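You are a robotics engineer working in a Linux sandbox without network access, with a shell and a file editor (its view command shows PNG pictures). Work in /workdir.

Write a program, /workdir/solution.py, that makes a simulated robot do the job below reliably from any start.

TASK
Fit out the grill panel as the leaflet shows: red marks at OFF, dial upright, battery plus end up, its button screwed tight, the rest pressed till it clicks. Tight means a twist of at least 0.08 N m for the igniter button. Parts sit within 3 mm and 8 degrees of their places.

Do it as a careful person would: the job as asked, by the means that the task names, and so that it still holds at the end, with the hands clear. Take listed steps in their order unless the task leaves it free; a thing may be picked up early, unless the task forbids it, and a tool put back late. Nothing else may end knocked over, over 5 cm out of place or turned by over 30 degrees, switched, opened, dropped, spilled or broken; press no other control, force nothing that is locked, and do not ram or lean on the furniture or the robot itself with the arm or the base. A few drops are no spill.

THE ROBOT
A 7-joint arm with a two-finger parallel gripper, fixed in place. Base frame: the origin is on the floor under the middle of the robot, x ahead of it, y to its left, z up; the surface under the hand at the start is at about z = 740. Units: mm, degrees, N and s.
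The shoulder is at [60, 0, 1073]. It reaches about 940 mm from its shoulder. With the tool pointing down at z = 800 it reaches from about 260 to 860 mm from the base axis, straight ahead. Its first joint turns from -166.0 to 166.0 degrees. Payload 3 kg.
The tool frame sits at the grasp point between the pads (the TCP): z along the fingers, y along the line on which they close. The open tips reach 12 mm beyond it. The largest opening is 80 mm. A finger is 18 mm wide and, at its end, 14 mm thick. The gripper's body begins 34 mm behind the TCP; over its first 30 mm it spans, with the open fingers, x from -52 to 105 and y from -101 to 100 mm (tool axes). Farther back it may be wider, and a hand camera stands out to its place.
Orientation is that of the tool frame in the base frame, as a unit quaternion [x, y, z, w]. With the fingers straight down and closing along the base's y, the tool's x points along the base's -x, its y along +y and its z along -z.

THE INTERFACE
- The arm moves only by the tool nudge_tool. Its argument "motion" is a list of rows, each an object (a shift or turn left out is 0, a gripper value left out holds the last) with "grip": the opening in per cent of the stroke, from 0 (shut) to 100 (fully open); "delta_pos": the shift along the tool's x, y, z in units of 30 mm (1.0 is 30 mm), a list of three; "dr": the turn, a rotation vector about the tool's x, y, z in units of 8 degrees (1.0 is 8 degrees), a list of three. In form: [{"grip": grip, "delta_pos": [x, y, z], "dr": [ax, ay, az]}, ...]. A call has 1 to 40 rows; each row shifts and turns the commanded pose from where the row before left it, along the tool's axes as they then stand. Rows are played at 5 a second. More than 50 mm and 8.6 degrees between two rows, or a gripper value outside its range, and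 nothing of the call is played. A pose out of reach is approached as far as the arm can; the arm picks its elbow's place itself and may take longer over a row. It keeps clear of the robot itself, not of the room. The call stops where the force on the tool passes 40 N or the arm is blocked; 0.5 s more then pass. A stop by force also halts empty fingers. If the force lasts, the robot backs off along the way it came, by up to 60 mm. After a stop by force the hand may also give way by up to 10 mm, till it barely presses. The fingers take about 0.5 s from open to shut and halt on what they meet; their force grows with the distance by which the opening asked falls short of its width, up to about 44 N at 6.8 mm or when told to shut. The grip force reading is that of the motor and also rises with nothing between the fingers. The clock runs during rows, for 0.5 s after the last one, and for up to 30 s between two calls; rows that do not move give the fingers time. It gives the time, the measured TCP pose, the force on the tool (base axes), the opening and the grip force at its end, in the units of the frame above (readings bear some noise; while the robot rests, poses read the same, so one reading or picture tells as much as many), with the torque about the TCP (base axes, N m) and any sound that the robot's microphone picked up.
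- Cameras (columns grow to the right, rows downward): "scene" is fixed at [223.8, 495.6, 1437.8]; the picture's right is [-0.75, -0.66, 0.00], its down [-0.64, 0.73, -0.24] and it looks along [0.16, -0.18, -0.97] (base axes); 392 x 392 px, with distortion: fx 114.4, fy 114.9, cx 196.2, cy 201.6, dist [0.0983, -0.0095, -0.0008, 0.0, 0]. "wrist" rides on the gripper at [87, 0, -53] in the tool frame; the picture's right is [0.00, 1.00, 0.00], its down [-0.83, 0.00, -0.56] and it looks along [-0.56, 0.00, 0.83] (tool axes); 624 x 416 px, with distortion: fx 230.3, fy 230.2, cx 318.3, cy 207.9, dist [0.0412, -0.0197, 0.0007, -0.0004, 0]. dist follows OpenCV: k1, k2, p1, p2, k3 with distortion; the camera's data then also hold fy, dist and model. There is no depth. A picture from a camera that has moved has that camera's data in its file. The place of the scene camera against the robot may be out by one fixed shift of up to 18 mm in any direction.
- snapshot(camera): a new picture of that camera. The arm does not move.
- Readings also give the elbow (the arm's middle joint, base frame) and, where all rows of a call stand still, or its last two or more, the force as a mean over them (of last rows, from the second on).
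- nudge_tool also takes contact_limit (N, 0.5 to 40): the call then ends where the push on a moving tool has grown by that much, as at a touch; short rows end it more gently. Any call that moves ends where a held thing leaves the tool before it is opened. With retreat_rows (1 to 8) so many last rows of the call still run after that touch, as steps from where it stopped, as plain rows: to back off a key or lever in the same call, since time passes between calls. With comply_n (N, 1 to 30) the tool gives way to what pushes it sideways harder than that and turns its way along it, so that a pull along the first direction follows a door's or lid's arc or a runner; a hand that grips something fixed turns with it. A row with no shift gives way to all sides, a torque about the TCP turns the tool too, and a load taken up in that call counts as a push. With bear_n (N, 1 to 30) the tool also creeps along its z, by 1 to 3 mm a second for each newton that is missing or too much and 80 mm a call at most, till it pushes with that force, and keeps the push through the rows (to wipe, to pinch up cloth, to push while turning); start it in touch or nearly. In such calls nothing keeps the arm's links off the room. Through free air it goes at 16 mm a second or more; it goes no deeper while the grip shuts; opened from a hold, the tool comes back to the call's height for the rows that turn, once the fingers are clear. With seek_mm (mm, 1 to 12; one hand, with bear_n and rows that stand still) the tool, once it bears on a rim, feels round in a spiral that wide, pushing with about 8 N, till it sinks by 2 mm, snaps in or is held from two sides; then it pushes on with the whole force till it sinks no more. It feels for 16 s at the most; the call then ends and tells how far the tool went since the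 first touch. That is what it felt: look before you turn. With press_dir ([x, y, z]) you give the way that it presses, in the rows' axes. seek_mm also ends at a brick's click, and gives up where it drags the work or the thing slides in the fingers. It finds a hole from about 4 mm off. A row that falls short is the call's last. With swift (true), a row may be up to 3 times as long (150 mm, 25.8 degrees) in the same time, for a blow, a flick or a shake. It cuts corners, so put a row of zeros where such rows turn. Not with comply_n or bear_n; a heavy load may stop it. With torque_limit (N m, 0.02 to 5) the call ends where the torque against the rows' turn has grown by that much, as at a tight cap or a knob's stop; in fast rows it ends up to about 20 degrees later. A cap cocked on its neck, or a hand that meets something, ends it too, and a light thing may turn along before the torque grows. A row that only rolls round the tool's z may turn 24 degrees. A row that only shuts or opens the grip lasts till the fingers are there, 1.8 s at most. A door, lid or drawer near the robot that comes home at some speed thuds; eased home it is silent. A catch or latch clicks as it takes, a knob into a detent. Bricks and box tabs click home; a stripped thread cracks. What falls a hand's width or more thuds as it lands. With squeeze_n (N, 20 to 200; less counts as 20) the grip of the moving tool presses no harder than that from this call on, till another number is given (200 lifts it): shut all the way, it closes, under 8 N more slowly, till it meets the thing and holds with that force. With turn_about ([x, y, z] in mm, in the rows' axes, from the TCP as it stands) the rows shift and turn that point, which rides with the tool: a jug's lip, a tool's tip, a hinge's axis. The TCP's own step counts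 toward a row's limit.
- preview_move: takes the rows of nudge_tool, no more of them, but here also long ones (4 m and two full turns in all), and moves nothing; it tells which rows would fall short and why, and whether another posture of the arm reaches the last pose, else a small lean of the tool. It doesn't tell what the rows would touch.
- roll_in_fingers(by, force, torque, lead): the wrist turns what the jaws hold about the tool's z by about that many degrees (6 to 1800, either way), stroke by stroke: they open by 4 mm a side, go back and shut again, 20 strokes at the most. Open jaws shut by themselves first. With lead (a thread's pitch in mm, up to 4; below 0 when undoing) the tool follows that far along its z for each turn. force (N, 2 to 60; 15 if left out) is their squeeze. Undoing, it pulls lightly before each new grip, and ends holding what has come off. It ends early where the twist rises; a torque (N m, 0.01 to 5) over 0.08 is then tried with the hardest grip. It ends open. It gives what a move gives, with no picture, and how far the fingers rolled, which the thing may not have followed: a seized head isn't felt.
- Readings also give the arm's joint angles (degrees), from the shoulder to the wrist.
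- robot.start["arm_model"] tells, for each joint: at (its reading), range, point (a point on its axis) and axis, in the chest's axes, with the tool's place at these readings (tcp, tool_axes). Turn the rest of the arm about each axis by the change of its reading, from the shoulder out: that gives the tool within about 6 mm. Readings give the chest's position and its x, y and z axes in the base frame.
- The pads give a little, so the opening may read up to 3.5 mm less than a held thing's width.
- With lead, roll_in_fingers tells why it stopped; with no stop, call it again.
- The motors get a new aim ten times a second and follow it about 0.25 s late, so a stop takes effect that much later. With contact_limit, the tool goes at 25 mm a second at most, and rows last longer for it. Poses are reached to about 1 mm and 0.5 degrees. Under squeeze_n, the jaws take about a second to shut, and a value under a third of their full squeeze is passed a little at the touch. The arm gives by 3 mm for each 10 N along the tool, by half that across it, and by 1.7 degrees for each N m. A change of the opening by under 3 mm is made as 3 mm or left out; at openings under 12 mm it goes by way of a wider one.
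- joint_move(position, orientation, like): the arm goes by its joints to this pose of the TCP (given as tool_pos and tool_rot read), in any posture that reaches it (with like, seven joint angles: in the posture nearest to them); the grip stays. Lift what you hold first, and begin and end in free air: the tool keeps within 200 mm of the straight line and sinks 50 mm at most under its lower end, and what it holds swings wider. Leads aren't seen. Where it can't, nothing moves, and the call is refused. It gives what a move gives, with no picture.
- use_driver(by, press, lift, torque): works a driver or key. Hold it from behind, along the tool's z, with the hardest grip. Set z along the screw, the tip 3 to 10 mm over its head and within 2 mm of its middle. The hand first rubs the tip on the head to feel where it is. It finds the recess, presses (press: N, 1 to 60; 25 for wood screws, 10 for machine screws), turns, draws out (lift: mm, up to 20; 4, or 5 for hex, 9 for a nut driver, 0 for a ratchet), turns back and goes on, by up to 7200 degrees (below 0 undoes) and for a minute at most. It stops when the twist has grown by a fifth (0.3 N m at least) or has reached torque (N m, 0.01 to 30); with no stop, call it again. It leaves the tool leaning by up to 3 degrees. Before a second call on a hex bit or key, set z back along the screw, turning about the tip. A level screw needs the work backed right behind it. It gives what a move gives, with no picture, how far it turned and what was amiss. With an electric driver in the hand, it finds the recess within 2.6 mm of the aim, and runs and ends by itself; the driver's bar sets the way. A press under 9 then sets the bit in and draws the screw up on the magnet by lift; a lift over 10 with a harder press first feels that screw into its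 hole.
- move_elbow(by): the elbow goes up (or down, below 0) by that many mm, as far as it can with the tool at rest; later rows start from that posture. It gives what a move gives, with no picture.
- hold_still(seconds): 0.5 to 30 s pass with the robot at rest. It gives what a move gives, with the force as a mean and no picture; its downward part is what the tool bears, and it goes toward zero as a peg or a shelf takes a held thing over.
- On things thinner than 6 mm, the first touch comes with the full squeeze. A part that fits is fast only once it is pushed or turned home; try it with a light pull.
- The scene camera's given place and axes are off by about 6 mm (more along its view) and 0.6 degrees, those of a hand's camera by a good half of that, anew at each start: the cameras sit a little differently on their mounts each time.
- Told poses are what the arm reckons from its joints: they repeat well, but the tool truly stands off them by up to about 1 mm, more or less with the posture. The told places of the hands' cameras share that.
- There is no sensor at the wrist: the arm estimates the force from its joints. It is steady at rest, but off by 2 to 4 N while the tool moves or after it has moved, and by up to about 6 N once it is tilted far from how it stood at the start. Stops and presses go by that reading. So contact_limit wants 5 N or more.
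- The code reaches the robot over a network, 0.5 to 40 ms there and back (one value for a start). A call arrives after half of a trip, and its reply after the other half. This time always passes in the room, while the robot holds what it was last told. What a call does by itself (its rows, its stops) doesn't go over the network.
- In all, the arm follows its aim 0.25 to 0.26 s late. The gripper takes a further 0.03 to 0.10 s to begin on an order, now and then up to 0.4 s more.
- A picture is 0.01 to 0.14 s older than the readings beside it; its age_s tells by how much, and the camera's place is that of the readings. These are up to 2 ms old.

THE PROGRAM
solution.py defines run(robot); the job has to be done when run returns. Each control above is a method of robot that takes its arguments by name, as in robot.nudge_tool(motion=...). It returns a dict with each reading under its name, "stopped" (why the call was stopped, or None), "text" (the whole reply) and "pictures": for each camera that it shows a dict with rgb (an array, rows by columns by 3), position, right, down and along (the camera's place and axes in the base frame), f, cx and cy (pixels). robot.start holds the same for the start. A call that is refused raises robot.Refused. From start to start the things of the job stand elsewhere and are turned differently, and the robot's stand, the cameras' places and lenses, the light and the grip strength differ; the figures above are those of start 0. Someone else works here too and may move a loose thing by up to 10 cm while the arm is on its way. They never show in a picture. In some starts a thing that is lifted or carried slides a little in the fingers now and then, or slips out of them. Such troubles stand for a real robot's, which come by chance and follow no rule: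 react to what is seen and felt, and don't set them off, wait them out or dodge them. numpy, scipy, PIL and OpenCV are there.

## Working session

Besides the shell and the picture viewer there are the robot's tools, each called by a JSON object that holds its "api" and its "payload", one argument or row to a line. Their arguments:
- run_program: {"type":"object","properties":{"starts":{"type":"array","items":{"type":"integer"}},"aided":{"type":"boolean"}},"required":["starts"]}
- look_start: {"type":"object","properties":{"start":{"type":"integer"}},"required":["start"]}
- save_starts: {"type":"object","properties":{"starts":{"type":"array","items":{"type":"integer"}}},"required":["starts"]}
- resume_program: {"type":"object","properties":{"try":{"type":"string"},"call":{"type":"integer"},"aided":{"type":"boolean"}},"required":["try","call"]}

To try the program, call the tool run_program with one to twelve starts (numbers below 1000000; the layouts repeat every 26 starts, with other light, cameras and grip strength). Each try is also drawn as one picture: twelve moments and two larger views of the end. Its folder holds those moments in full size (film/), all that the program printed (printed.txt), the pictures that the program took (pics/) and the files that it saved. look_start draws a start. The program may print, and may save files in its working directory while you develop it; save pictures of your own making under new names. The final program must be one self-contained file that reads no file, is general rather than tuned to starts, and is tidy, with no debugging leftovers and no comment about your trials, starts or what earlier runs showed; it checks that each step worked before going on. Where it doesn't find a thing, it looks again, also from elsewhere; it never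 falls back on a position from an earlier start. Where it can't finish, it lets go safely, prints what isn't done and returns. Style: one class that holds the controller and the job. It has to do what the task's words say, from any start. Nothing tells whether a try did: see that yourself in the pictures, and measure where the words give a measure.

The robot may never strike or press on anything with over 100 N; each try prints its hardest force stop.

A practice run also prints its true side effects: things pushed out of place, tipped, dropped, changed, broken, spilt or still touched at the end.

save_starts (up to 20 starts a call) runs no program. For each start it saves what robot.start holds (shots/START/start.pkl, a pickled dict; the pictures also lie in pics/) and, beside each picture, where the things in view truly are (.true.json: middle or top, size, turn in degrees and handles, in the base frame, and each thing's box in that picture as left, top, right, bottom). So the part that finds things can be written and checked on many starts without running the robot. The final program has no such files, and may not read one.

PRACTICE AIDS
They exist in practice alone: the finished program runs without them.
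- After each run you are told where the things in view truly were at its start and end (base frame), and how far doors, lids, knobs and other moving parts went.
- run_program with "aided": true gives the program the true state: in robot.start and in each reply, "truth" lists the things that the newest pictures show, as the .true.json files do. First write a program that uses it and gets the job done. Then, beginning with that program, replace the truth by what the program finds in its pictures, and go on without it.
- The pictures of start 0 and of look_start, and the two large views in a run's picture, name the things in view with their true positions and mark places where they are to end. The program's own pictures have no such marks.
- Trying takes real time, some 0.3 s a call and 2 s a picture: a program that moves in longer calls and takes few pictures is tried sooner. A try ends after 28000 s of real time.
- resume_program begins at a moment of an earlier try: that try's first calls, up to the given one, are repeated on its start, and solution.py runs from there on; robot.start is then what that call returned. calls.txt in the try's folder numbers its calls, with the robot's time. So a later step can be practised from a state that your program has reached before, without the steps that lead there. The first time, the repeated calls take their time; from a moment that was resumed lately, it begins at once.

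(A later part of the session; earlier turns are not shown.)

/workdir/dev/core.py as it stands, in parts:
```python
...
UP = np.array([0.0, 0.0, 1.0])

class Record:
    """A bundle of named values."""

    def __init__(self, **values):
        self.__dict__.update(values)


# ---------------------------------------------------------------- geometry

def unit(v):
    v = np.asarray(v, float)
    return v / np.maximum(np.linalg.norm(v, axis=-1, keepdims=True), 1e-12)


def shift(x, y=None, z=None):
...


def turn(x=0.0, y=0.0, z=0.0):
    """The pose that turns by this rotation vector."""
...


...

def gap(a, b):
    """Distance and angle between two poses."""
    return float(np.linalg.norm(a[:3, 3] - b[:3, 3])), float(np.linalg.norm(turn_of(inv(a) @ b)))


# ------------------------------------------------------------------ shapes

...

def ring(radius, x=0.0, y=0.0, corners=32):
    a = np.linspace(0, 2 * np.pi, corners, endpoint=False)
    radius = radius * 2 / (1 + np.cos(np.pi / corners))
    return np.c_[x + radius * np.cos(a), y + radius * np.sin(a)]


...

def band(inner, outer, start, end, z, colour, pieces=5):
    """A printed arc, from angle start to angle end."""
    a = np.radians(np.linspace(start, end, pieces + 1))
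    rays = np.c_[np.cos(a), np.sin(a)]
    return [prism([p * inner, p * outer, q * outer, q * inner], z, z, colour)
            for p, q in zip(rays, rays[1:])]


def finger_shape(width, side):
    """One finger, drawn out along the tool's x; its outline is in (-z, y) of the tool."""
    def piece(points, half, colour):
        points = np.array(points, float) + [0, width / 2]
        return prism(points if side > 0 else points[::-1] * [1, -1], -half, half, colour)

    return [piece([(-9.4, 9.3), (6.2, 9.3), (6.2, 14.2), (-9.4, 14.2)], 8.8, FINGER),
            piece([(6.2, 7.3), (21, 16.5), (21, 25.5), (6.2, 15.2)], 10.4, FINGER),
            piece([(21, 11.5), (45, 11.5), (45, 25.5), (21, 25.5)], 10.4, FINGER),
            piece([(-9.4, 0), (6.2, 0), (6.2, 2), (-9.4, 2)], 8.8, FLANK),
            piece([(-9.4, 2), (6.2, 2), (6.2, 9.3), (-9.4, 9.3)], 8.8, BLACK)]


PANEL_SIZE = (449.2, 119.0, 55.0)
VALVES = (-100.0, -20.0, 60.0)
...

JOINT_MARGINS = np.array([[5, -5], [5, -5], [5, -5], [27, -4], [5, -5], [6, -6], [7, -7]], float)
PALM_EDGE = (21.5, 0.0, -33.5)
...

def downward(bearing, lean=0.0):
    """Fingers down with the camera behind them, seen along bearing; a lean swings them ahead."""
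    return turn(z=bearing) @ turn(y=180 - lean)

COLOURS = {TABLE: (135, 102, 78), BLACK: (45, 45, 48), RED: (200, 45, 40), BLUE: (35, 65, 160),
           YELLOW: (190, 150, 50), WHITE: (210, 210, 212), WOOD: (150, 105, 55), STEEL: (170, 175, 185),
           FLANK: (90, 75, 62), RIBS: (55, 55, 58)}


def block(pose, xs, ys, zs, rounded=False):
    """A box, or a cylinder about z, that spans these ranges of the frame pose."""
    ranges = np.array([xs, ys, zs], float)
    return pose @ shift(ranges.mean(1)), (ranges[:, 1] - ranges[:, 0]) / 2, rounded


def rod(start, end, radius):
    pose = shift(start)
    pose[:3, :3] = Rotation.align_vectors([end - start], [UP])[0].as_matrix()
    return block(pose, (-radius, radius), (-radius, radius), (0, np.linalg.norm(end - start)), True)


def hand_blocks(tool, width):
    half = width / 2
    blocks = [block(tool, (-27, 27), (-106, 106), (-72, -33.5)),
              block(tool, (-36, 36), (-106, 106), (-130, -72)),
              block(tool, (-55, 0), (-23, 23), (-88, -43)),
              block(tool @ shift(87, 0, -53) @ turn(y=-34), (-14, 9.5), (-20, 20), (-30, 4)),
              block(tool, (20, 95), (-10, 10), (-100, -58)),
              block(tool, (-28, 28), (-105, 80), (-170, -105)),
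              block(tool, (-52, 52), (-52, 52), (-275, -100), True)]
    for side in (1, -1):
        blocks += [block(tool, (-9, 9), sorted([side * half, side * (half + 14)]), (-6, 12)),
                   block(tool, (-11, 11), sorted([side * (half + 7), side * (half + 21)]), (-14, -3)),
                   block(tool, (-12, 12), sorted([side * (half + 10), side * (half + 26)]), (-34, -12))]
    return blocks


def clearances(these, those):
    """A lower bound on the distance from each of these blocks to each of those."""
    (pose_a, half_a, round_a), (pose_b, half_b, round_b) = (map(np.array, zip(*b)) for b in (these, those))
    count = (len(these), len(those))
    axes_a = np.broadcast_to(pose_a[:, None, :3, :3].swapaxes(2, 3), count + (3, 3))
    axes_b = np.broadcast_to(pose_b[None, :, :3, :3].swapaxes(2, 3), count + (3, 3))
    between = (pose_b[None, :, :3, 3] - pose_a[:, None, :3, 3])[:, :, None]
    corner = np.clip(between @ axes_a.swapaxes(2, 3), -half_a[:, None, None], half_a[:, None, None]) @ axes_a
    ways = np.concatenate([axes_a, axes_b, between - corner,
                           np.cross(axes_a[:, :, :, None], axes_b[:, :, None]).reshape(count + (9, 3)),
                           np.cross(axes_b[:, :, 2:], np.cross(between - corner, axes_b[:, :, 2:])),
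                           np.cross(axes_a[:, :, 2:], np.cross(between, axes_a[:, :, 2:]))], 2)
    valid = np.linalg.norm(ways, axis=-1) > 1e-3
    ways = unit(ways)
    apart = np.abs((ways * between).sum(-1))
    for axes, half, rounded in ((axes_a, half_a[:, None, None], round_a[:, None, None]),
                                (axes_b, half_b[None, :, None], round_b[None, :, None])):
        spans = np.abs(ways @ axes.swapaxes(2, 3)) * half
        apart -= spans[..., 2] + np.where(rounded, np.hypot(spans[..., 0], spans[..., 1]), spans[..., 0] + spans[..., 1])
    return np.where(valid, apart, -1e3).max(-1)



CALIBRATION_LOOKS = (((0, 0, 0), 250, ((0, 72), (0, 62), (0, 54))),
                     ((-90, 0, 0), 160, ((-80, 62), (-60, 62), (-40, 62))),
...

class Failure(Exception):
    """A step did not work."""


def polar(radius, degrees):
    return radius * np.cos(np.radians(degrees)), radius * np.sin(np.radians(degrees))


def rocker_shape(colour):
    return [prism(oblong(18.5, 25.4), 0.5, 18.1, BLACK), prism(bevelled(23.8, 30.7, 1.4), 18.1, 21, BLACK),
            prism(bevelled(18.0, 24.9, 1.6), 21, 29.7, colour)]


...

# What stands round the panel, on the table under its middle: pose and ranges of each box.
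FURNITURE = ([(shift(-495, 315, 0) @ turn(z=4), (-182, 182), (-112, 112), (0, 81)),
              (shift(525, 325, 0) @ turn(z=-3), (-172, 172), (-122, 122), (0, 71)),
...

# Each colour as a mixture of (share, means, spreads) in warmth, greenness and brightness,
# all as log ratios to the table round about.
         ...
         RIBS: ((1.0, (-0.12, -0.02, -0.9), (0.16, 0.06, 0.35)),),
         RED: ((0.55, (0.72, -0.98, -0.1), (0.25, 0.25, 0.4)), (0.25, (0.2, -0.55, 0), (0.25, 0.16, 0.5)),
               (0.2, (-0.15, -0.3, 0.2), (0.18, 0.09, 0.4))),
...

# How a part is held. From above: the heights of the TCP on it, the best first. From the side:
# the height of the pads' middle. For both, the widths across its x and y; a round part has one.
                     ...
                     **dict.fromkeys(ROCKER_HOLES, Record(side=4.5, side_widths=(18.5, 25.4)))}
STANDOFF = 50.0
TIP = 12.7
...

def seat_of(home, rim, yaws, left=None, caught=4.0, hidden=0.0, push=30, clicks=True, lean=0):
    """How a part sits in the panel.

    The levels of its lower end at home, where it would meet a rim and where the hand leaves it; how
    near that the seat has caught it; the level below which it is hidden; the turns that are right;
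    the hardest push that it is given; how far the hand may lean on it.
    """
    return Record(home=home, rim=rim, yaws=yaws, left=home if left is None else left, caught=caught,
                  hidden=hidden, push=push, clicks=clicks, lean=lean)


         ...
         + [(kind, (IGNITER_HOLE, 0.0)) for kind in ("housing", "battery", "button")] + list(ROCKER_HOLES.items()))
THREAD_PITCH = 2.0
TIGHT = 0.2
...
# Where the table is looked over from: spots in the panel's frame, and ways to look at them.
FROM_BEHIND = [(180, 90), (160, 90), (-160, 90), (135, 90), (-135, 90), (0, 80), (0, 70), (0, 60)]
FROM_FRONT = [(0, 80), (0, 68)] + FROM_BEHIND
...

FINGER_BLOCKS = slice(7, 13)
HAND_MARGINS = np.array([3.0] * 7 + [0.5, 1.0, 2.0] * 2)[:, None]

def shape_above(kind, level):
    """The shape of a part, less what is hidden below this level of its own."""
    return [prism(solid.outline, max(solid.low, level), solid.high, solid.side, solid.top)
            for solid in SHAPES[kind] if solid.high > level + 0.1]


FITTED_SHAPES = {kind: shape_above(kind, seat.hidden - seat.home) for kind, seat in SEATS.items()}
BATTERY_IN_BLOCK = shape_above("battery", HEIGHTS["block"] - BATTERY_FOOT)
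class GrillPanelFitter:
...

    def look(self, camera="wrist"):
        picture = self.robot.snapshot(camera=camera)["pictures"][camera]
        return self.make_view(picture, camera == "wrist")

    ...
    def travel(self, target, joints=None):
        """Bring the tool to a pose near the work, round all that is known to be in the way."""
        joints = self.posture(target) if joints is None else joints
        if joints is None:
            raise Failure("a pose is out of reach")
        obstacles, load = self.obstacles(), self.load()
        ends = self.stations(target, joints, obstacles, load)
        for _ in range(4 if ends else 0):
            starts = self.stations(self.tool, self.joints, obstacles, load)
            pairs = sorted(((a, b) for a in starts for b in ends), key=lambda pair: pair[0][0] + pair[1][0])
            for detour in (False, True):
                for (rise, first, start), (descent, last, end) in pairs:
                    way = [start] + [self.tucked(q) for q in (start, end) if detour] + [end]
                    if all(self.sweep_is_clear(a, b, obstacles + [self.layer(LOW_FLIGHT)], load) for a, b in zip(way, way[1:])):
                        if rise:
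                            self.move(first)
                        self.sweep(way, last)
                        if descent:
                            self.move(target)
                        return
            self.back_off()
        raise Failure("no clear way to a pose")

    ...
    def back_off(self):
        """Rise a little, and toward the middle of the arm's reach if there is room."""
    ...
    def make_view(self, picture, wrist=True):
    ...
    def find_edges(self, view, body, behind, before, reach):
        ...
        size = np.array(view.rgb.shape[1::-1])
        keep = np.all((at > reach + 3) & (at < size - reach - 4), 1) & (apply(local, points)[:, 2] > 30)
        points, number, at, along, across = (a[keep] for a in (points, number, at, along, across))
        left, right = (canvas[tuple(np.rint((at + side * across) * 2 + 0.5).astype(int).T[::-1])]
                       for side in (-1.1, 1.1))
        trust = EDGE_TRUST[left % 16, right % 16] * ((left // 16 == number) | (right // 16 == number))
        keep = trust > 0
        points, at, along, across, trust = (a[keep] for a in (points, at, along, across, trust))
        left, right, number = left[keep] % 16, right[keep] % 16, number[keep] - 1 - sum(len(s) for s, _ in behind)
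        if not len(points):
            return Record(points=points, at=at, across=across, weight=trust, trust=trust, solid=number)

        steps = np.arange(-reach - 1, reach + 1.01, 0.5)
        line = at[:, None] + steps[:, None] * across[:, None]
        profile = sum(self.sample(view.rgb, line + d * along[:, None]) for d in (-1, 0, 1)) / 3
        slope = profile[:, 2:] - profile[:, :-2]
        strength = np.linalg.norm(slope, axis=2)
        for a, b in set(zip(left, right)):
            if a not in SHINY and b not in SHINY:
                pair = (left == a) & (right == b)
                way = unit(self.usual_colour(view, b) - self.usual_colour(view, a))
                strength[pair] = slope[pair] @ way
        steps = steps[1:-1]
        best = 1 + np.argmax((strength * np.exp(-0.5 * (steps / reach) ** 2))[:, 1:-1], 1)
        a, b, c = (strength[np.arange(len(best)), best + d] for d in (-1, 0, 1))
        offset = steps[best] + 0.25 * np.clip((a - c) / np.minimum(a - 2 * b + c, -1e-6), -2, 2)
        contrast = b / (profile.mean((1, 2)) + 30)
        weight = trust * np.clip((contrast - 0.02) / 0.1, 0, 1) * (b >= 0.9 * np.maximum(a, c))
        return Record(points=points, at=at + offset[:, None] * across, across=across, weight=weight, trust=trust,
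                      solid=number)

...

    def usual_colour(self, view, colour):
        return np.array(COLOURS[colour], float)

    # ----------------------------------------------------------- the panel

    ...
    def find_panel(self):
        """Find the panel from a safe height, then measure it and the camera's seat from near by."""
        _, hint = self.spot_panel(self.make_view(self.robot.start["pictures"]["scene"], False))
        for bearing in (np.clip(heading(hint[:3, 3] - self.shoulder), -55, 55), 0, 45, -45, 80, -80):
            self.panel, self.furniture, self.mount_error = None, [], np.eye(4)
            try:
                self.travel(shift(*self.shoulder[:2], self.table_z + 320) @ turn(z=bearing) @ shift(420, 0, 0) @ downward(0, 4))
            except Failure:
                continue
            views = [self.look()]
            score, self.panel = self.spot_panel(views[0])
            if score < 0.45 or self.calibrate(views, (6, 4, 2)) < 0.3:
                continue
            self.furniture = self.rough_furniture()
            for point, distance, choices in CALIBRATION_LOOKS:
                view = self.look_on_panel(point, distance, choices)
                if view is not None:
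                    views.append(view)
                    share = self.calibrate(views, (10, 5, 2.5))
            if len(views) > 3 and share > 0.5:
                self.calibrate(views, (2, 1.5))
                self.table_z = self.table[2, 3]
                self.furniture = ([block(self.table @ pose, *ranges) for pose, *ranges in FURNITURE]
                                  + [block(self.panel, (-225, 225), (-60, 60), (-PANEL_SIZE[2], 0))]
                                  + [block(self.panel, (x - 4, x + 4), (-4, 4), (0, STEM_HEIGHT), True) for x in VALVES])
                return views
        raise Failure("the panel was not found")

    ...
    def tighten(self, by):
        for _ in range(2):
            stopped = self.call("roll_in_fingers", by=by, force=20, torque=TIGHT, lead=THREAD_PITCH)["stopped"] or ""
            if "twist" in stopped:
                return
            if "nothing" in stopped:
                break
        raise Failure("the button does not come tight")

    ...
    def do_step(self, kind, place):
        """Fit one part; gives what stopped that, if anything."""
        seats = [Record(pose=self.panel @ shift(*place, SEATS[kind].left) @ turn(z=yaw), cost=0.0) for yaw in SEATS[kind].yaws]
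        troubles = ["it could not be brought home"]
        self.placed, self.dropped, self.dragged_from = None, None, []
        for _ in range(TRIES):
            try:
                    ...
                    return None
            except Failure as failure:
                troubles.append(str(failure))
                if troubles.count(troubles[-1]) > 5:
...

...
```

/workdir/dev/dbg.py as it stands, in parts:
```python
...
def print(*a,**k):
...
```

View /tmp/a.png

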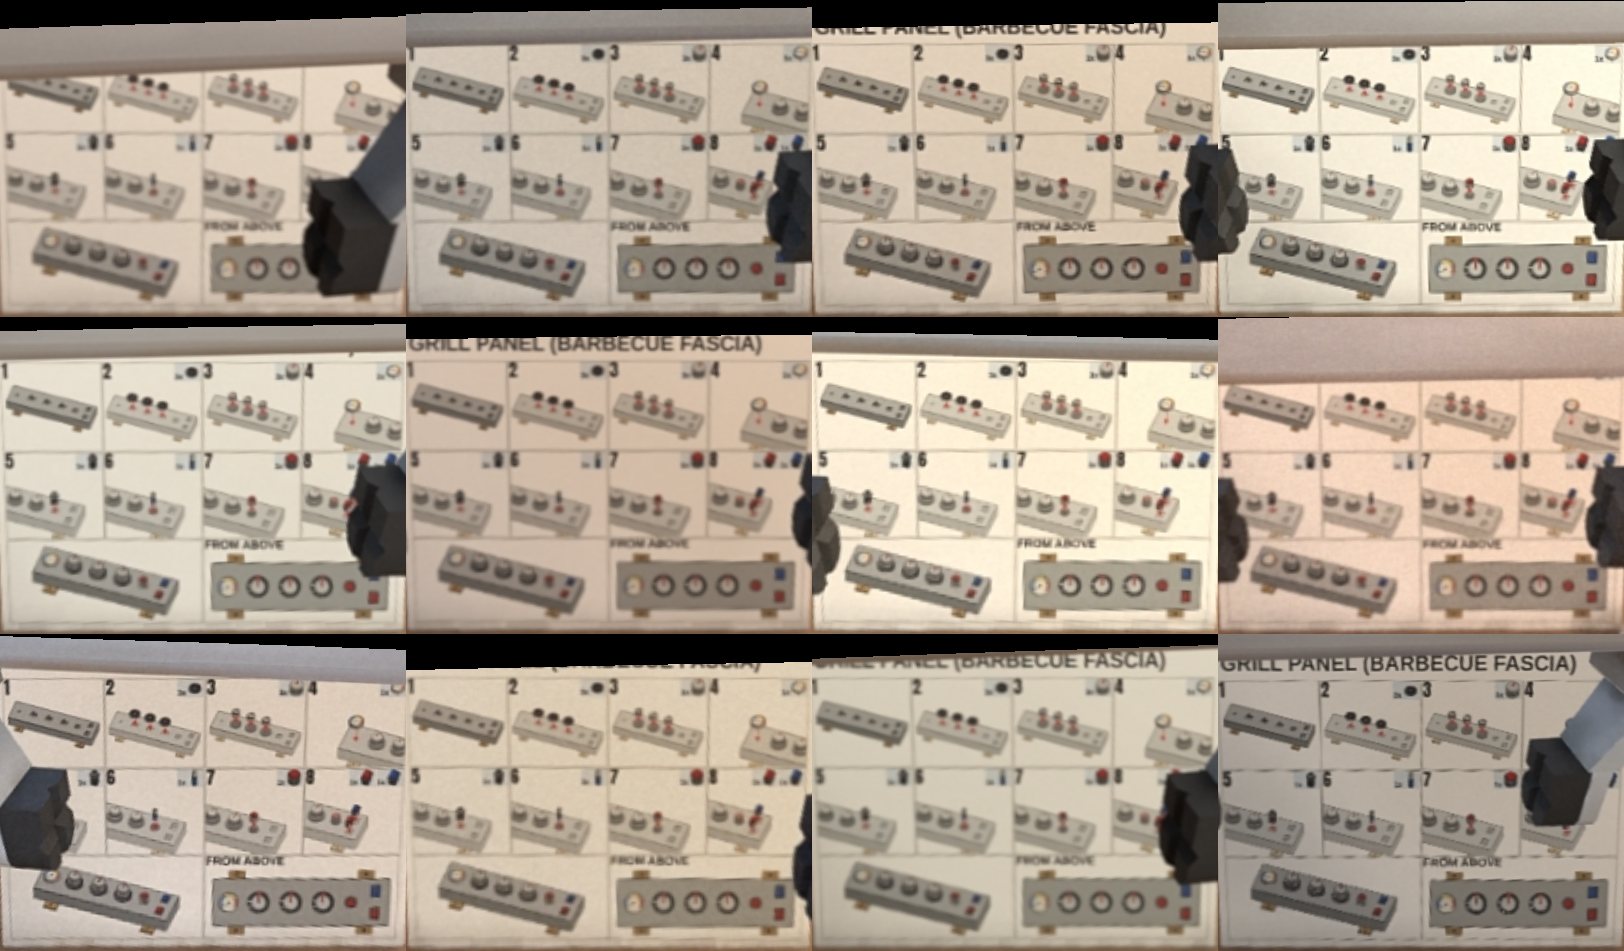

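```bash
cd /workdir && cp -r src src_before_tidy && python3 - <<'E'
import os,re
def sub(f,a,b):
    s=open('src/'+f).read(); assert s.count(a)==1,(f,a,s.count(a)); open('src/'+f,'w').write(s.replace(a,b))
head=open('src/a_head.py').read()
geo=head[:head.index('# ------------------------------------------------------------------ shapes')]
geo=geo.replace('''class Record:
    """A bundle of named values."""

    def __init__(self, **values):
        self.__dict__.update(values)
''','''class Record:
    """A bundle of named values, equal only to itself."""

    def __init__(self, **values):
        self.__dict__.update(values)


class Failure(Exception):
    """A step did not work."""


TROUBLES = (Failure, ValueError, cv2.error)
''').replace('''def gap(a, b):''','''def polar(radius, degrees):
    return radius * np.cos(np.radians(degrees)), radius * np.sin(np.radians(degrees))


def gap(a, b):''')
open('src/a_head.py','w').write(geo+'''def downward(bearing, lean=0.0):
    """Fingers down with the camera behind them, seen along bearing; a lean swings them ahead."""
    return turn(z=bearing) @ turn(y=180 - lean)


# --------------------------------------------------- blocks, to keep clear of

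def block(pose, xs, ys, zs, rounded=False):
    """A box, or a cylinder about z, that spans these ranges of the frame pose."""
    ranges = np.array([xs, ys, zs], float)
    return pose @ shift(ranges.mean(1)), (ranges[:, 1] - ranges[:, 0]) / 2, rounded


def rod(start, end, radius):
    pose = shift(start)
    pose[:3, :3] = Rotation.align_vectors([end - start], [UP])[0].as_matrix()
    return block(pose, (-radius, radius), (-radius, radius), (0, np.linalg.norm(end - start)), True)


def clearances(these, those):
    """A lower bound on the distance from each of these blocks to each of those."""
    (pose_a, half_a, round_a), (pose_b, half_b, round_b) = (map(np.array, zip(*b)) for b in (these, those))
    count = (len(these), len(those))
    axes_a = np.broadcast_to(pose_a[:, None, :3, :3].swapaxes(2, 3), count + (3, 3))
    axes_b = np.broadcast_to(pose_b[None, :, :3, :3].swapaxes(2, 3), count + (3, 3))
    between = (pose_b[None, :, :3, 3] - pose_a[:, None, :3, 3])[:, :, None]
    corner = np.clip(between @ axes_a.swapaxes(2, 3), -half_a[:, None, None], half_a[:, None, None]) @ axes_a
    ways = np.concatenate([axes_a, axes_b, between - corner,
                           np.cross(axes_a[:, :, :, None], axes_b[:, :, None]).reshape(count + (9, 3)),
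                           np.cross(axes_b[:, :, 2:], np.cross(between - corner, axes_b[:, :, 2:])),
                           np.cross(axes_a[:, :, 2:], np.cross(between, axes_a[:, :, 2:]))], 2)
    valid = np.linalg.norm(ways, axis=-1) > 1e-3
    ways = unit(ways)
    apart = np.abs((ways * between).sum(-1))
    for axes, half, rounded in ((axes_a, half_a[:, None, None], round_a[:, None, None]),
                                (axes_b, half_b[None, :, None], round_b[None, :, None])):
        x, y, z = np.moveaxis(np.abs(ways @ axes.swapaxes(2, 3)) * half, -1, 0)
        apart -= z + np.where(rounded, np.hypot(x, y), x + y)
    return np.where(valid, apart, -1e3).max(-1)


''')
shapes=head[head.index('def ring('):]
parts=open('src/a_parts.py').read(); models=open('src/a_models.py').read()
def cut(s,a,b=None):
    i=s.index(a); return s[i:s.index(b,i) if b else None].rstrip('\n')+'\n'
open('src/a_models.py','w').write('''# ---------------------------------------------------------------- colours

TABLE, BLACK, RED, BLUE, YELLOW, WHITE, METAL, WOOD, STEEL, CUT, FLANK, FINGER, RIBS = range(13)
'''+cut(models,'COLOURS = ','def block')+'''
# How far the edge between two colours is trusted; what shines has no colour of its own.
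'''+cut(models,'SHINY = ','JOINT_MARGINS')+'\n'+cut(parts,'# Each colour as','# How a part is held').replace("RED: ((0.55","RED: ((0.55")+'''

# ------------------------------------------------- solids, to match pictures

'''+shapes.rstrip('\n')+'\n\n\n'+cut(parts,'def band','def polar')+'''

# --------------------------------------------------------------- the robot

JOINT_MARGINS = np.array([[5, -5], [5, -5], [5, -5], [27, -4], [5, -5], [6, -6], [7, -7]], float)
TIP = 12.7
PALM_EDGE = (21.5, 0.0, -33.5)
MOUNT = shift(87.9, 1.15, -53.4) @ turn(y=-34) @ turn(z=90)
FINGER_BLOCKS = slice(7, 13)
HAND_MARGINS = np.array([3.0] * 7 + [0.5, 1.0, 2.0] * 2)[:, None]


'''+cut(models,'def hand_blocks','def clearances').replace('''    half = width / 2
''','''    """Blocks round the gripper's body, the camera and the wrist, then three round each finger."""
    half = width / 2
''')+'\n\n'+cut(models,'def finger_shape','PANEL_SIZE')+'''

# ------------------------------------------------- the panel and its bench

'''+cut(models,'PANEL_SIZE = ','SHINY')+'''
# What stands round the panel, from the table under its middle: two cartons, the leaflet with
# its stand, the wall and the panel's feet. For each, the pose and ranges of a box.
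'''+cut(parts,'FURNITURE = ','# Each colour')+'''
# Where the camera looks: a point in the panel's frame, a distance, and choices of bearing and steepness.
'''+cut(models,'CALIBRATION_LOOKS','class Failure')+cut(parts,'FROM_BEHIND = ','FINGER_BLOCKS')+'\n\n')
open('src/a_parts.py','w').write('''# --------------------------------------------------------------- the parts

'''+cut(parts,'def rocker_shape','# What stands round')+'\n\n'+cut(parts,'def shape_above','FITTED_SHAPES')+'\n\n'+cut(parts,'# How a part is held','STANDOFF')+'\n\n'
+cut(parts,'def seat_of','STEPS = ')+cut(parts,'FITTED_SHAPES')+'''
# The leaflet's steps: the kind of part and its place on the panel.
'''+cut(parts,'STEPS = ','THREAD_PITCH')+'''
THREAD_PITCH = 2.0  # of the igniter button
TIGHT = 0.2         # N m
FLUSH = 1.4         # a part that stands higher than this is not home
STRAIGHT = 5.0      # a part that is turned further than this is set right
STANDOFF = 50.0     # from here the fingers go straight in
LOW_FLIGHT = 35.0   # the empty hand keeps above this
TRIES = 16

''')
sub('d_panel.py','''    def usual_colour(self, view, colour):
        return np.array(COLOURS[colour], float)

''','')
sub('c_vision.py','way = unit(self.usual_colour(view, b) - self.usual_colour(view, a))\n                strength[pair] = slope[pair] @ way','strength[pair] = slope[pair] @ unit(np.subtract(COLOURS[b], COLOURS[a]))')
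sub('c_vision.py','left, right, number = left[keep] % 16, right[keep] % 16, number[keep] - 1 - sum(len(s) for s, _ in behind)','left, right = left[keep] % 16, right[keep] % 16')
sub('c_vision.py','weight=trust, trust=trust, solid=number)','weight=trust, trust=trust)')
sub('c_vision.py','weight=weight, trust=trust,\n                      solid=number)','weight=weight, trust=trust)')
sub('b_motion.py','''    def look(self, camera="wrist"):
        picture = self.robot.snapshot(camera=camera)["pictures"][camera]
        return self.make_view(picture, camera == "wrist")''','''    def look(self):
        return self.make_view(self.robot.snapshot(camera="wrist")["pictures"]["wrist"])''')
sub('d_panel.py','                return views\n','                return\n')
sub('g_job.py','''            except Failure as failure:
                troubles''','''            except TROUBLES as failure:
                troubles''')
sub('g_job.py','''            self.back_off()
        except Failure as failure:''','''            for _ in range(2):
                self.back_off()
        except TROUBLES as failure:''')
sub('g_job.py','''        except Failure as failure:
            print(f"Not done: the whole''','''        except TROUBLES as failure:
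            print(f"Not done: the whole''')
E
cp dev/core.py /tmp/core_old.py; dev/build.sh; python3 - <<'E'
import sys; sys.path[:0]=['/workdir/dev','/tmp']
import core,core_old,numpy as np
print(abs(core.MOUNT-core_old.MOUNT).max(), set(dir(core_old))-set(dir(core)))
E
awk 'length>120{print FILENAME":"FNR": "$0}' src/*.py; python3 -m pyflakes dev/core.py 2>&1 | head; wc -l dev/core.py
```

```text
src/a_parts.py:16:     "knob": [prism(ring(18.8), 0.2, 1.8, METAL), prism(ring(19.35), 1.8, 25.5, RIBS), prism(ring(18.9), 25.5, 26, METAL),
src/a_parts.py:152:            [((-420, -150), 300, FROM_MIDDLE[1]), ((-380, 130), 300, FROM_MIDDLE[1]), ((-130, -190), 300, FROM_MIDDLE[0]),
src/b_motion.py:152:         return all(self.glide(shift(way * distance) @ target, 4.0, contact_limit=contact_limit) for distance in distances)
src/b_travel.py:61:                     if all(self.sweep_is_clear(a, b, obstacles + [self.layer(LOW_FLIGHT)], load) for a, b in zip(way, way[1:])):
src/b_travel.py:72:         """Poses toward a target, with this turn about the vertical, each just high enough to pass over what lies there."""
src/b_travel.py:94:             if joints is None or np.abs(joints - before).max() > 40 or clearances(self.arm_blocks(joints), obstacles).min() < 8:
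src/c_vision.py:75:         return self.mounted() if spot[2] < 0 and beside.any() and np.all((eye[:2] * np.sign(spot[:2]) < half)[beside]) else []
src/c_vision.py:170:                 view, body, list(behind), self.screens(view, body[1][:3, 3]) + list(before) + self.fingers(view), reach))
src/d_panel.py:49:             score = (inside[..., 0] / np.prod(inner) + (around - inside)[..., 1] / (np.prod(outer) - np.prod(inner))) / 2
src/d_panel.py:95:                 self.travel(shift(*self.shoulder[:2], self.table_z + 320) @ turn(z=bearing) @ shift(420, 0, 0) @ downward(0, 4))
src/d_panel.py:113:                                   + [block(self.panel, (x - 4, x + 4), (-4, 4), (0, STEM_HEIGHT), True) for x in VALVES])
src/e_parts.py:29:         tones = np.dstack([tones[..., 0] + tones[..., 1], tones[..., 1] - tones[..., 0], tones[..., 2]]).astype(np.float32)
src/e_parts.py:55:             view.odds[..., colour] = np.clip(np.log(chance[colour] / (chance[TABLE] if colour == WOOD else bare)), -3, 3)
src/e_parts.py:185:         mask = cv2.morphologyEx(cv2.morphologyEx(mask, cv2.MORPH_CLOSE, np.ones((3, 3))), cv2.MORPH_OPEN, np.ones((3, 3)))
src/e_parts.py:187:         depth = cv2.distanceTransform(cv2.copyMakeBorder(mask, 1, 1, 1, 1, cv2.BORDER_CONSTANT), cv2.DIST_L2, 3)[1:-1, 1:-1]
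src/e_parts.py:197:             if area < 14 and stats[label, cv2.CC_STAT_AREA] * area > 110 and depth[rows[k], columns[k]] ** 2 * area > 12:
src/e_parts.py:218:                 likely = [kind for kind in kinds if tried[-1][2] < self.panel[2, 3] or kind in self.strays and self.missing(kind) > 0]
src/e_parts.py:256:                 angle((downward(outward + bearing, 56 - steepness) @ MOUNT)[:3, 2], view.told[:3, 2]) > 27 for view in views)]
src/e_parts.py:282:             windows = [self.window(view, middle_of(thing), 85 if thing.kind == "block" else 42, np.zeros_like(view.open))
src/e_parts.py:310:         return (sorted(self.known(kind)[:wanted], key=awkwardness) + [thing for thing in self.gone if thing.kind == kind][:3]
src/e_parts.py:311:                 + sorted((thing for thing in self.things if self.missing(thing.kind) < 0), key=lambda thing: -thing.tilt))
src/f_grasp.py:21:         return [self.grasp(UP * height, 0, closing, -UP, width, span_of(thing.kind, closing), (height - grip.above[0]) / 4)
src/f_grasp.py:41:         return [self.grasp(UP * grip.side, back, closing, self.leaning(thing, closing, lean), width, span_of(thing.kind, closing))
src/f_grasp.py:52:         grasps = [grasp for back in backs for roll in rolls for grasp in self.leaning_grasps(thing, back, roll)[::1 + 2 * (roll != 0)]
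src/f_grasp.py:62:             grasps += [self.grasp(UP * height / 2, back, closing, self.leaning(thing, closing, lean), height, span_of(kind, closing))
src/f_grasp.py:63:                        for closing in (unit(UP - up * up[2]) * sign for sign in (1, -1)) for back in (3, *backs) for lean in leans]
src/f_grasp.py:169:                 if clearances(hand_blocks(tool, 0)[:FINGER_BLOCKS.start], [self.layer(0)]).min() > 4 and tool[2, 2] < -0.5:
src/f_grasp.py:204:         ways = [(tilt, self.leaning_grasps) for tilt in tilts] + [(thing.tilt, self.makeshift_grasps)] * (thing.tilt in tilts)
src/f_grasp.py:212:                     useful = tilt == 0 < now[1] or self.plan_fitting(thing, seats) or ahead and self.plan_staging(thing, seats, ahead - 1)
src/f_grasp.py:229:         if thing not in self.things or self.refine(thing, [view]) < 0.3 or np.linalg.norm(middle_of(thing) - before) > 3.5:
src/f_grasp.py:252:             raise Failure(f"the {thing.kind} was missed" if reached else f"the fingers met something by the {thing.kind}")
src/f_grasp.py:253:         self.things, self.fitted = ([other for other in group if other is not thing] for group in (self.things, self.fitted))
src/f_grasp.py:254:         self.held = Record(kind=thing.kind, pose=shift(0, -apply(pose, plan.grasp.centre)[1], 0) @ pose, width=self.width)
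src/f_grasp.py:288:                 tool = shift(spot) @ turn(z=heading(spot - self.shoulder) - heading(at - self.shoulder) + by) @ shift(-at) @ self.tool
src/f_grasp.py:295:                     self.dropped = Record(kind=part.kind, pose=self.tool @ self.held.pose, tilt=0, rolls=False, score=0.0)
src/f_grasp.py:324:         plan = self.plan_touch(thing, [top] + [top + 9 * inward] * (thing.kind in ("bezel", "knob") and thing.tilt != 90))
src/f_grasp.py:330:             room = min(min(self.room(way @ plan.tool, obstacles, 0), clearances(blocks_of(thing.kind, way @ thing.pose), obstacles).min())
src/g_job.py:5:         return [(PANEL, self.panel)] + [(FITTED_SHAPES[part.kind], part.pose) for part in self.fitted if part is not without]
src/g_job.py:14:             return self.fit_edges([view], SHAPES[kind], lambda x: pads @ twist(x[:6]) @ inv(pads) @ start @ turn(z=x[6]),
src/g_job.py:28:         hiding = self.mounted()[1:] + [(PANEL[-len(VALVES):], self.panel), (SHAPES[self.held.kind], view.tool @ self.held.pose)]
src/g_job.py:151:         return max([seen] + [self.fit_seated(part, views, seen.high, skew) for skew in (-16, -8, 8, 16)], key=lambda other: other.share)
src/g_job.py:221:         seats = [Record(pose=self.panel @ shift(*place, SEATS[kind].left) @ turn(z=yaw), cost=0.0) for yaw in SEATS[kind].yaws]
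python3.13: No module named pyflakes
1884 dev/core.pyTraceback (most recent call last):
  File "<stdin>", line 83, in <module>
  File "<stdin>", line 73, in cut
ValueError: substring not found
Traceback (most recent call last):
  File "<stdin>", line 2, in <module>
  File "/workdir/dev/core.py", line 146, in <module>
    "bezel": [prism(oblong(30, 22.6), 0, 5, BLACK), prism(ring(27.5), 5, 15, BLACK),
              ^^^^^
NameError: name 'prism' is not defined. Did you mean: 'print'?
```

```bash
cd /workdir && rm -r src && cp -r src_before_tidy src && ls -la src && wc -l src/*.py && cat dev/build.sh && cat src/a_head.py
```

```text
total 128
drwxr-xr-x 2 agent agent  4096 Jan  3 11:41 .
drwxr-xr-x 9 agent agent  4096 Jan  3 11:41 ..
-rw-r--r-- 1 agent agent  3938 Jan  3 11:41 a_head.py
-rw-r--r-- 1 agent agent  5845 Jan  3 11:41 a_models.py
-rw-r--r-- 1 agent agent  9766 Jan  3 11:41 a_parts.py
-rw-r--r-- 1 agent agent  7793 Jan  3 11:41 b_motion.py
-rw-r--r-- 1 agent agent  8997 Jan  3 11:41 b_travel.py
-rw-r--r-- 1 agent agent 10638 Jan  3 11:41 c_vision.py
-rw-r--r-- 1 agent agent  7076 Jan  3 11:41 d_panel.py
-rw-r--r-- 1 agent agent 18953 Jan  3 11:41 e_parts.py
-rw-r--r-- 1 agent agent 20136 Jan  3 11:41 f_grasp.py
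-rw-r--r-- 1 agent agent 12314 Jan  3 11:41 g_job.py
   125 src/a_head.py
   111 src/a_models.py
   169 src/a_parts.py
   160 src/b_motion.py
   169 src/b_travel.py
   183 src/c_vision.py
   123 src/d_panel.py
   330 src/e_parts.py
   350 src/f_grasp.py
   266 src/g_job.py
  1986 total
#!/bin/bash
cd /workdir
cat src/*.py > dev/core.py
if [ -n "$1" ]; then cat dev/core.py "$@" > solution.py; fi
"""Fit out the grill panel: bezels, knobs, thermometer, igniter and rockers.

Lengths are in mm, angles in degrees, forces in N. A pose is a 4 x 4 matrix.
The panel's frame has x to the right, y to the back (toward OFF) and z = 0 on
its face. A part's frame has z along the way it is pulled out, z = 0 at its
lower end and y toward its red mark.
"""
import cv2
import numpy as np
from scipy.optimize import least_squares
from scipy.spatial.transform import Rotation

UP = np.array([0.0, 0.0, 1.0])


class Record:
    """A bundle of named values."""

    def __init__(self, **values):
        self.__dict__.update(values)


# ---------------------------------------------------------------- geometry

def unit(v):
    v = np.asarray(v, float)
    return v / np.maximum(np.linalg.norm(v, axis=-1, keepdims=True), 1e-12)


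def shift(x, y=None, z=None):
    pose = np.eye(4)
    pose[:3, 3] = x if y is None else (x, y, z)
    return pose


def turn(x=0.0, y=0.0, z=0.0):
    """The pose that turns by this rotation vector."""
    pose = np.eye(4)
    pose[:3, :3] = cv2.Rodrigues(np.radians([x, y, z], dtype=float))[0]
    return pose


def twist(six):
    return shift(six[:3]) @ turn(*six[3:])


def turn_of(pose):
    return Rotation.from_matrix(pose[:3, :3]).as_rotvec(degrees=True)


def inv(pose):
    out = np.eye(4)
    out[:3, :3] = pose[:3, :3].T
    out[:3, 3] = -pose[:3, :3].T @ pose[:3, 3]
    return out


def apply(pose, points):
    return np.asarray(points, float) @ pose[:3, :3].T + pose[:3, 3]


def heading(v):
    return float(np.degrees(np.arctan2(v[1], v[0])))


def angle(a, b):
    return float(np.degrees(np.arccos(np.clip(unit(a) @ unit(b), -1, 1))))


def wrap(degrees, period=360.0):
    return (degrees + period / 2) % period - period / 2


def both_ways(*sizes):
    return (0,) + tuple(sign * size for size in sizes for sign in (1, -1))


def gap(a, b):
    """Distance and angle between two poses."""
    return float(np.linalg.norm(a[:3, 3] - b[:3, 3])), float(np.linalg.norm(turn_of(inv(a) @ b)))


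# ------------------------------------------------------------------ shapes

TABLE, BLACK, RED, BLUE, YELLOW, WHITE, METAL, WOOD, STEEL, CUT, FLANK, FINGER, RIBS = range(13)


def ring(radius, x=0.0, y=0.0, corners=32):
    a = np.linspace(0, 2 * np.pi, corners, endpoint=False)
    radius = radius * 2 / (1 + np.cos(np.pi / corners))
    return np.c_[x + radius * np.cos(a), y + radius * np.sin(a)]


def oblong(width, depth, x=0.0, y=0.0):
    return np.array([[1, 1], [-1, 1], [-1, -1], [1, -1]]) * [width / 2, depth / 2] + [x, y]


def bevelled(width, depth, cut):
    """An oblong with its corners cut off."""
    long, wide = oblong(width, depth - 2 * cut), oblong(width - 2 * cut, depth)
    return np.array([long[0], wide[0], wide[1], long[1], long[2], wide[2], wide[3], long[3]])


def divided(outline, pieces):
    """The same outline with more corners, so that it bends with the lens."""
    return np.vstack([np.linspace(a, b, pieces, endpoint=False) for a, b in zip(outline, np.roll(outline, -1, 0))])


def prism(outline, low, high, side, top=None, bottom=None):
    """A convex outline (anticlockwise) drawn out along z; flat, it is a print."""
    outline = np.asarray(outline, float)
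    step = np.roll(outline, -1, 0) - outline
    corners = np.vstack([np.c_[outline, np.full(len(outline), z)] for z in (low, high)])
    return Record(outline=outline, normals=np.c_[step[:, 1], -step[:, 0]], corners=corners,
                  low=low, high=high, side=side, top=side if top is None else top,
                  bottom=side if bottom is None else bottom)


def band(inner, outer, start, end, z, colour, pieces=5):
    """A printed arc, from angle start to angle end."""
    a = np.radians(np.linspace(start, end, pieces + 1))
    rays = np.c_[np.cos(a), np.sin(a)]
    return [prism([p * inner, p * outer, q * outer, q * inner], z, z, colour)
            for p, q in zip(rays, rays[1:])]
```

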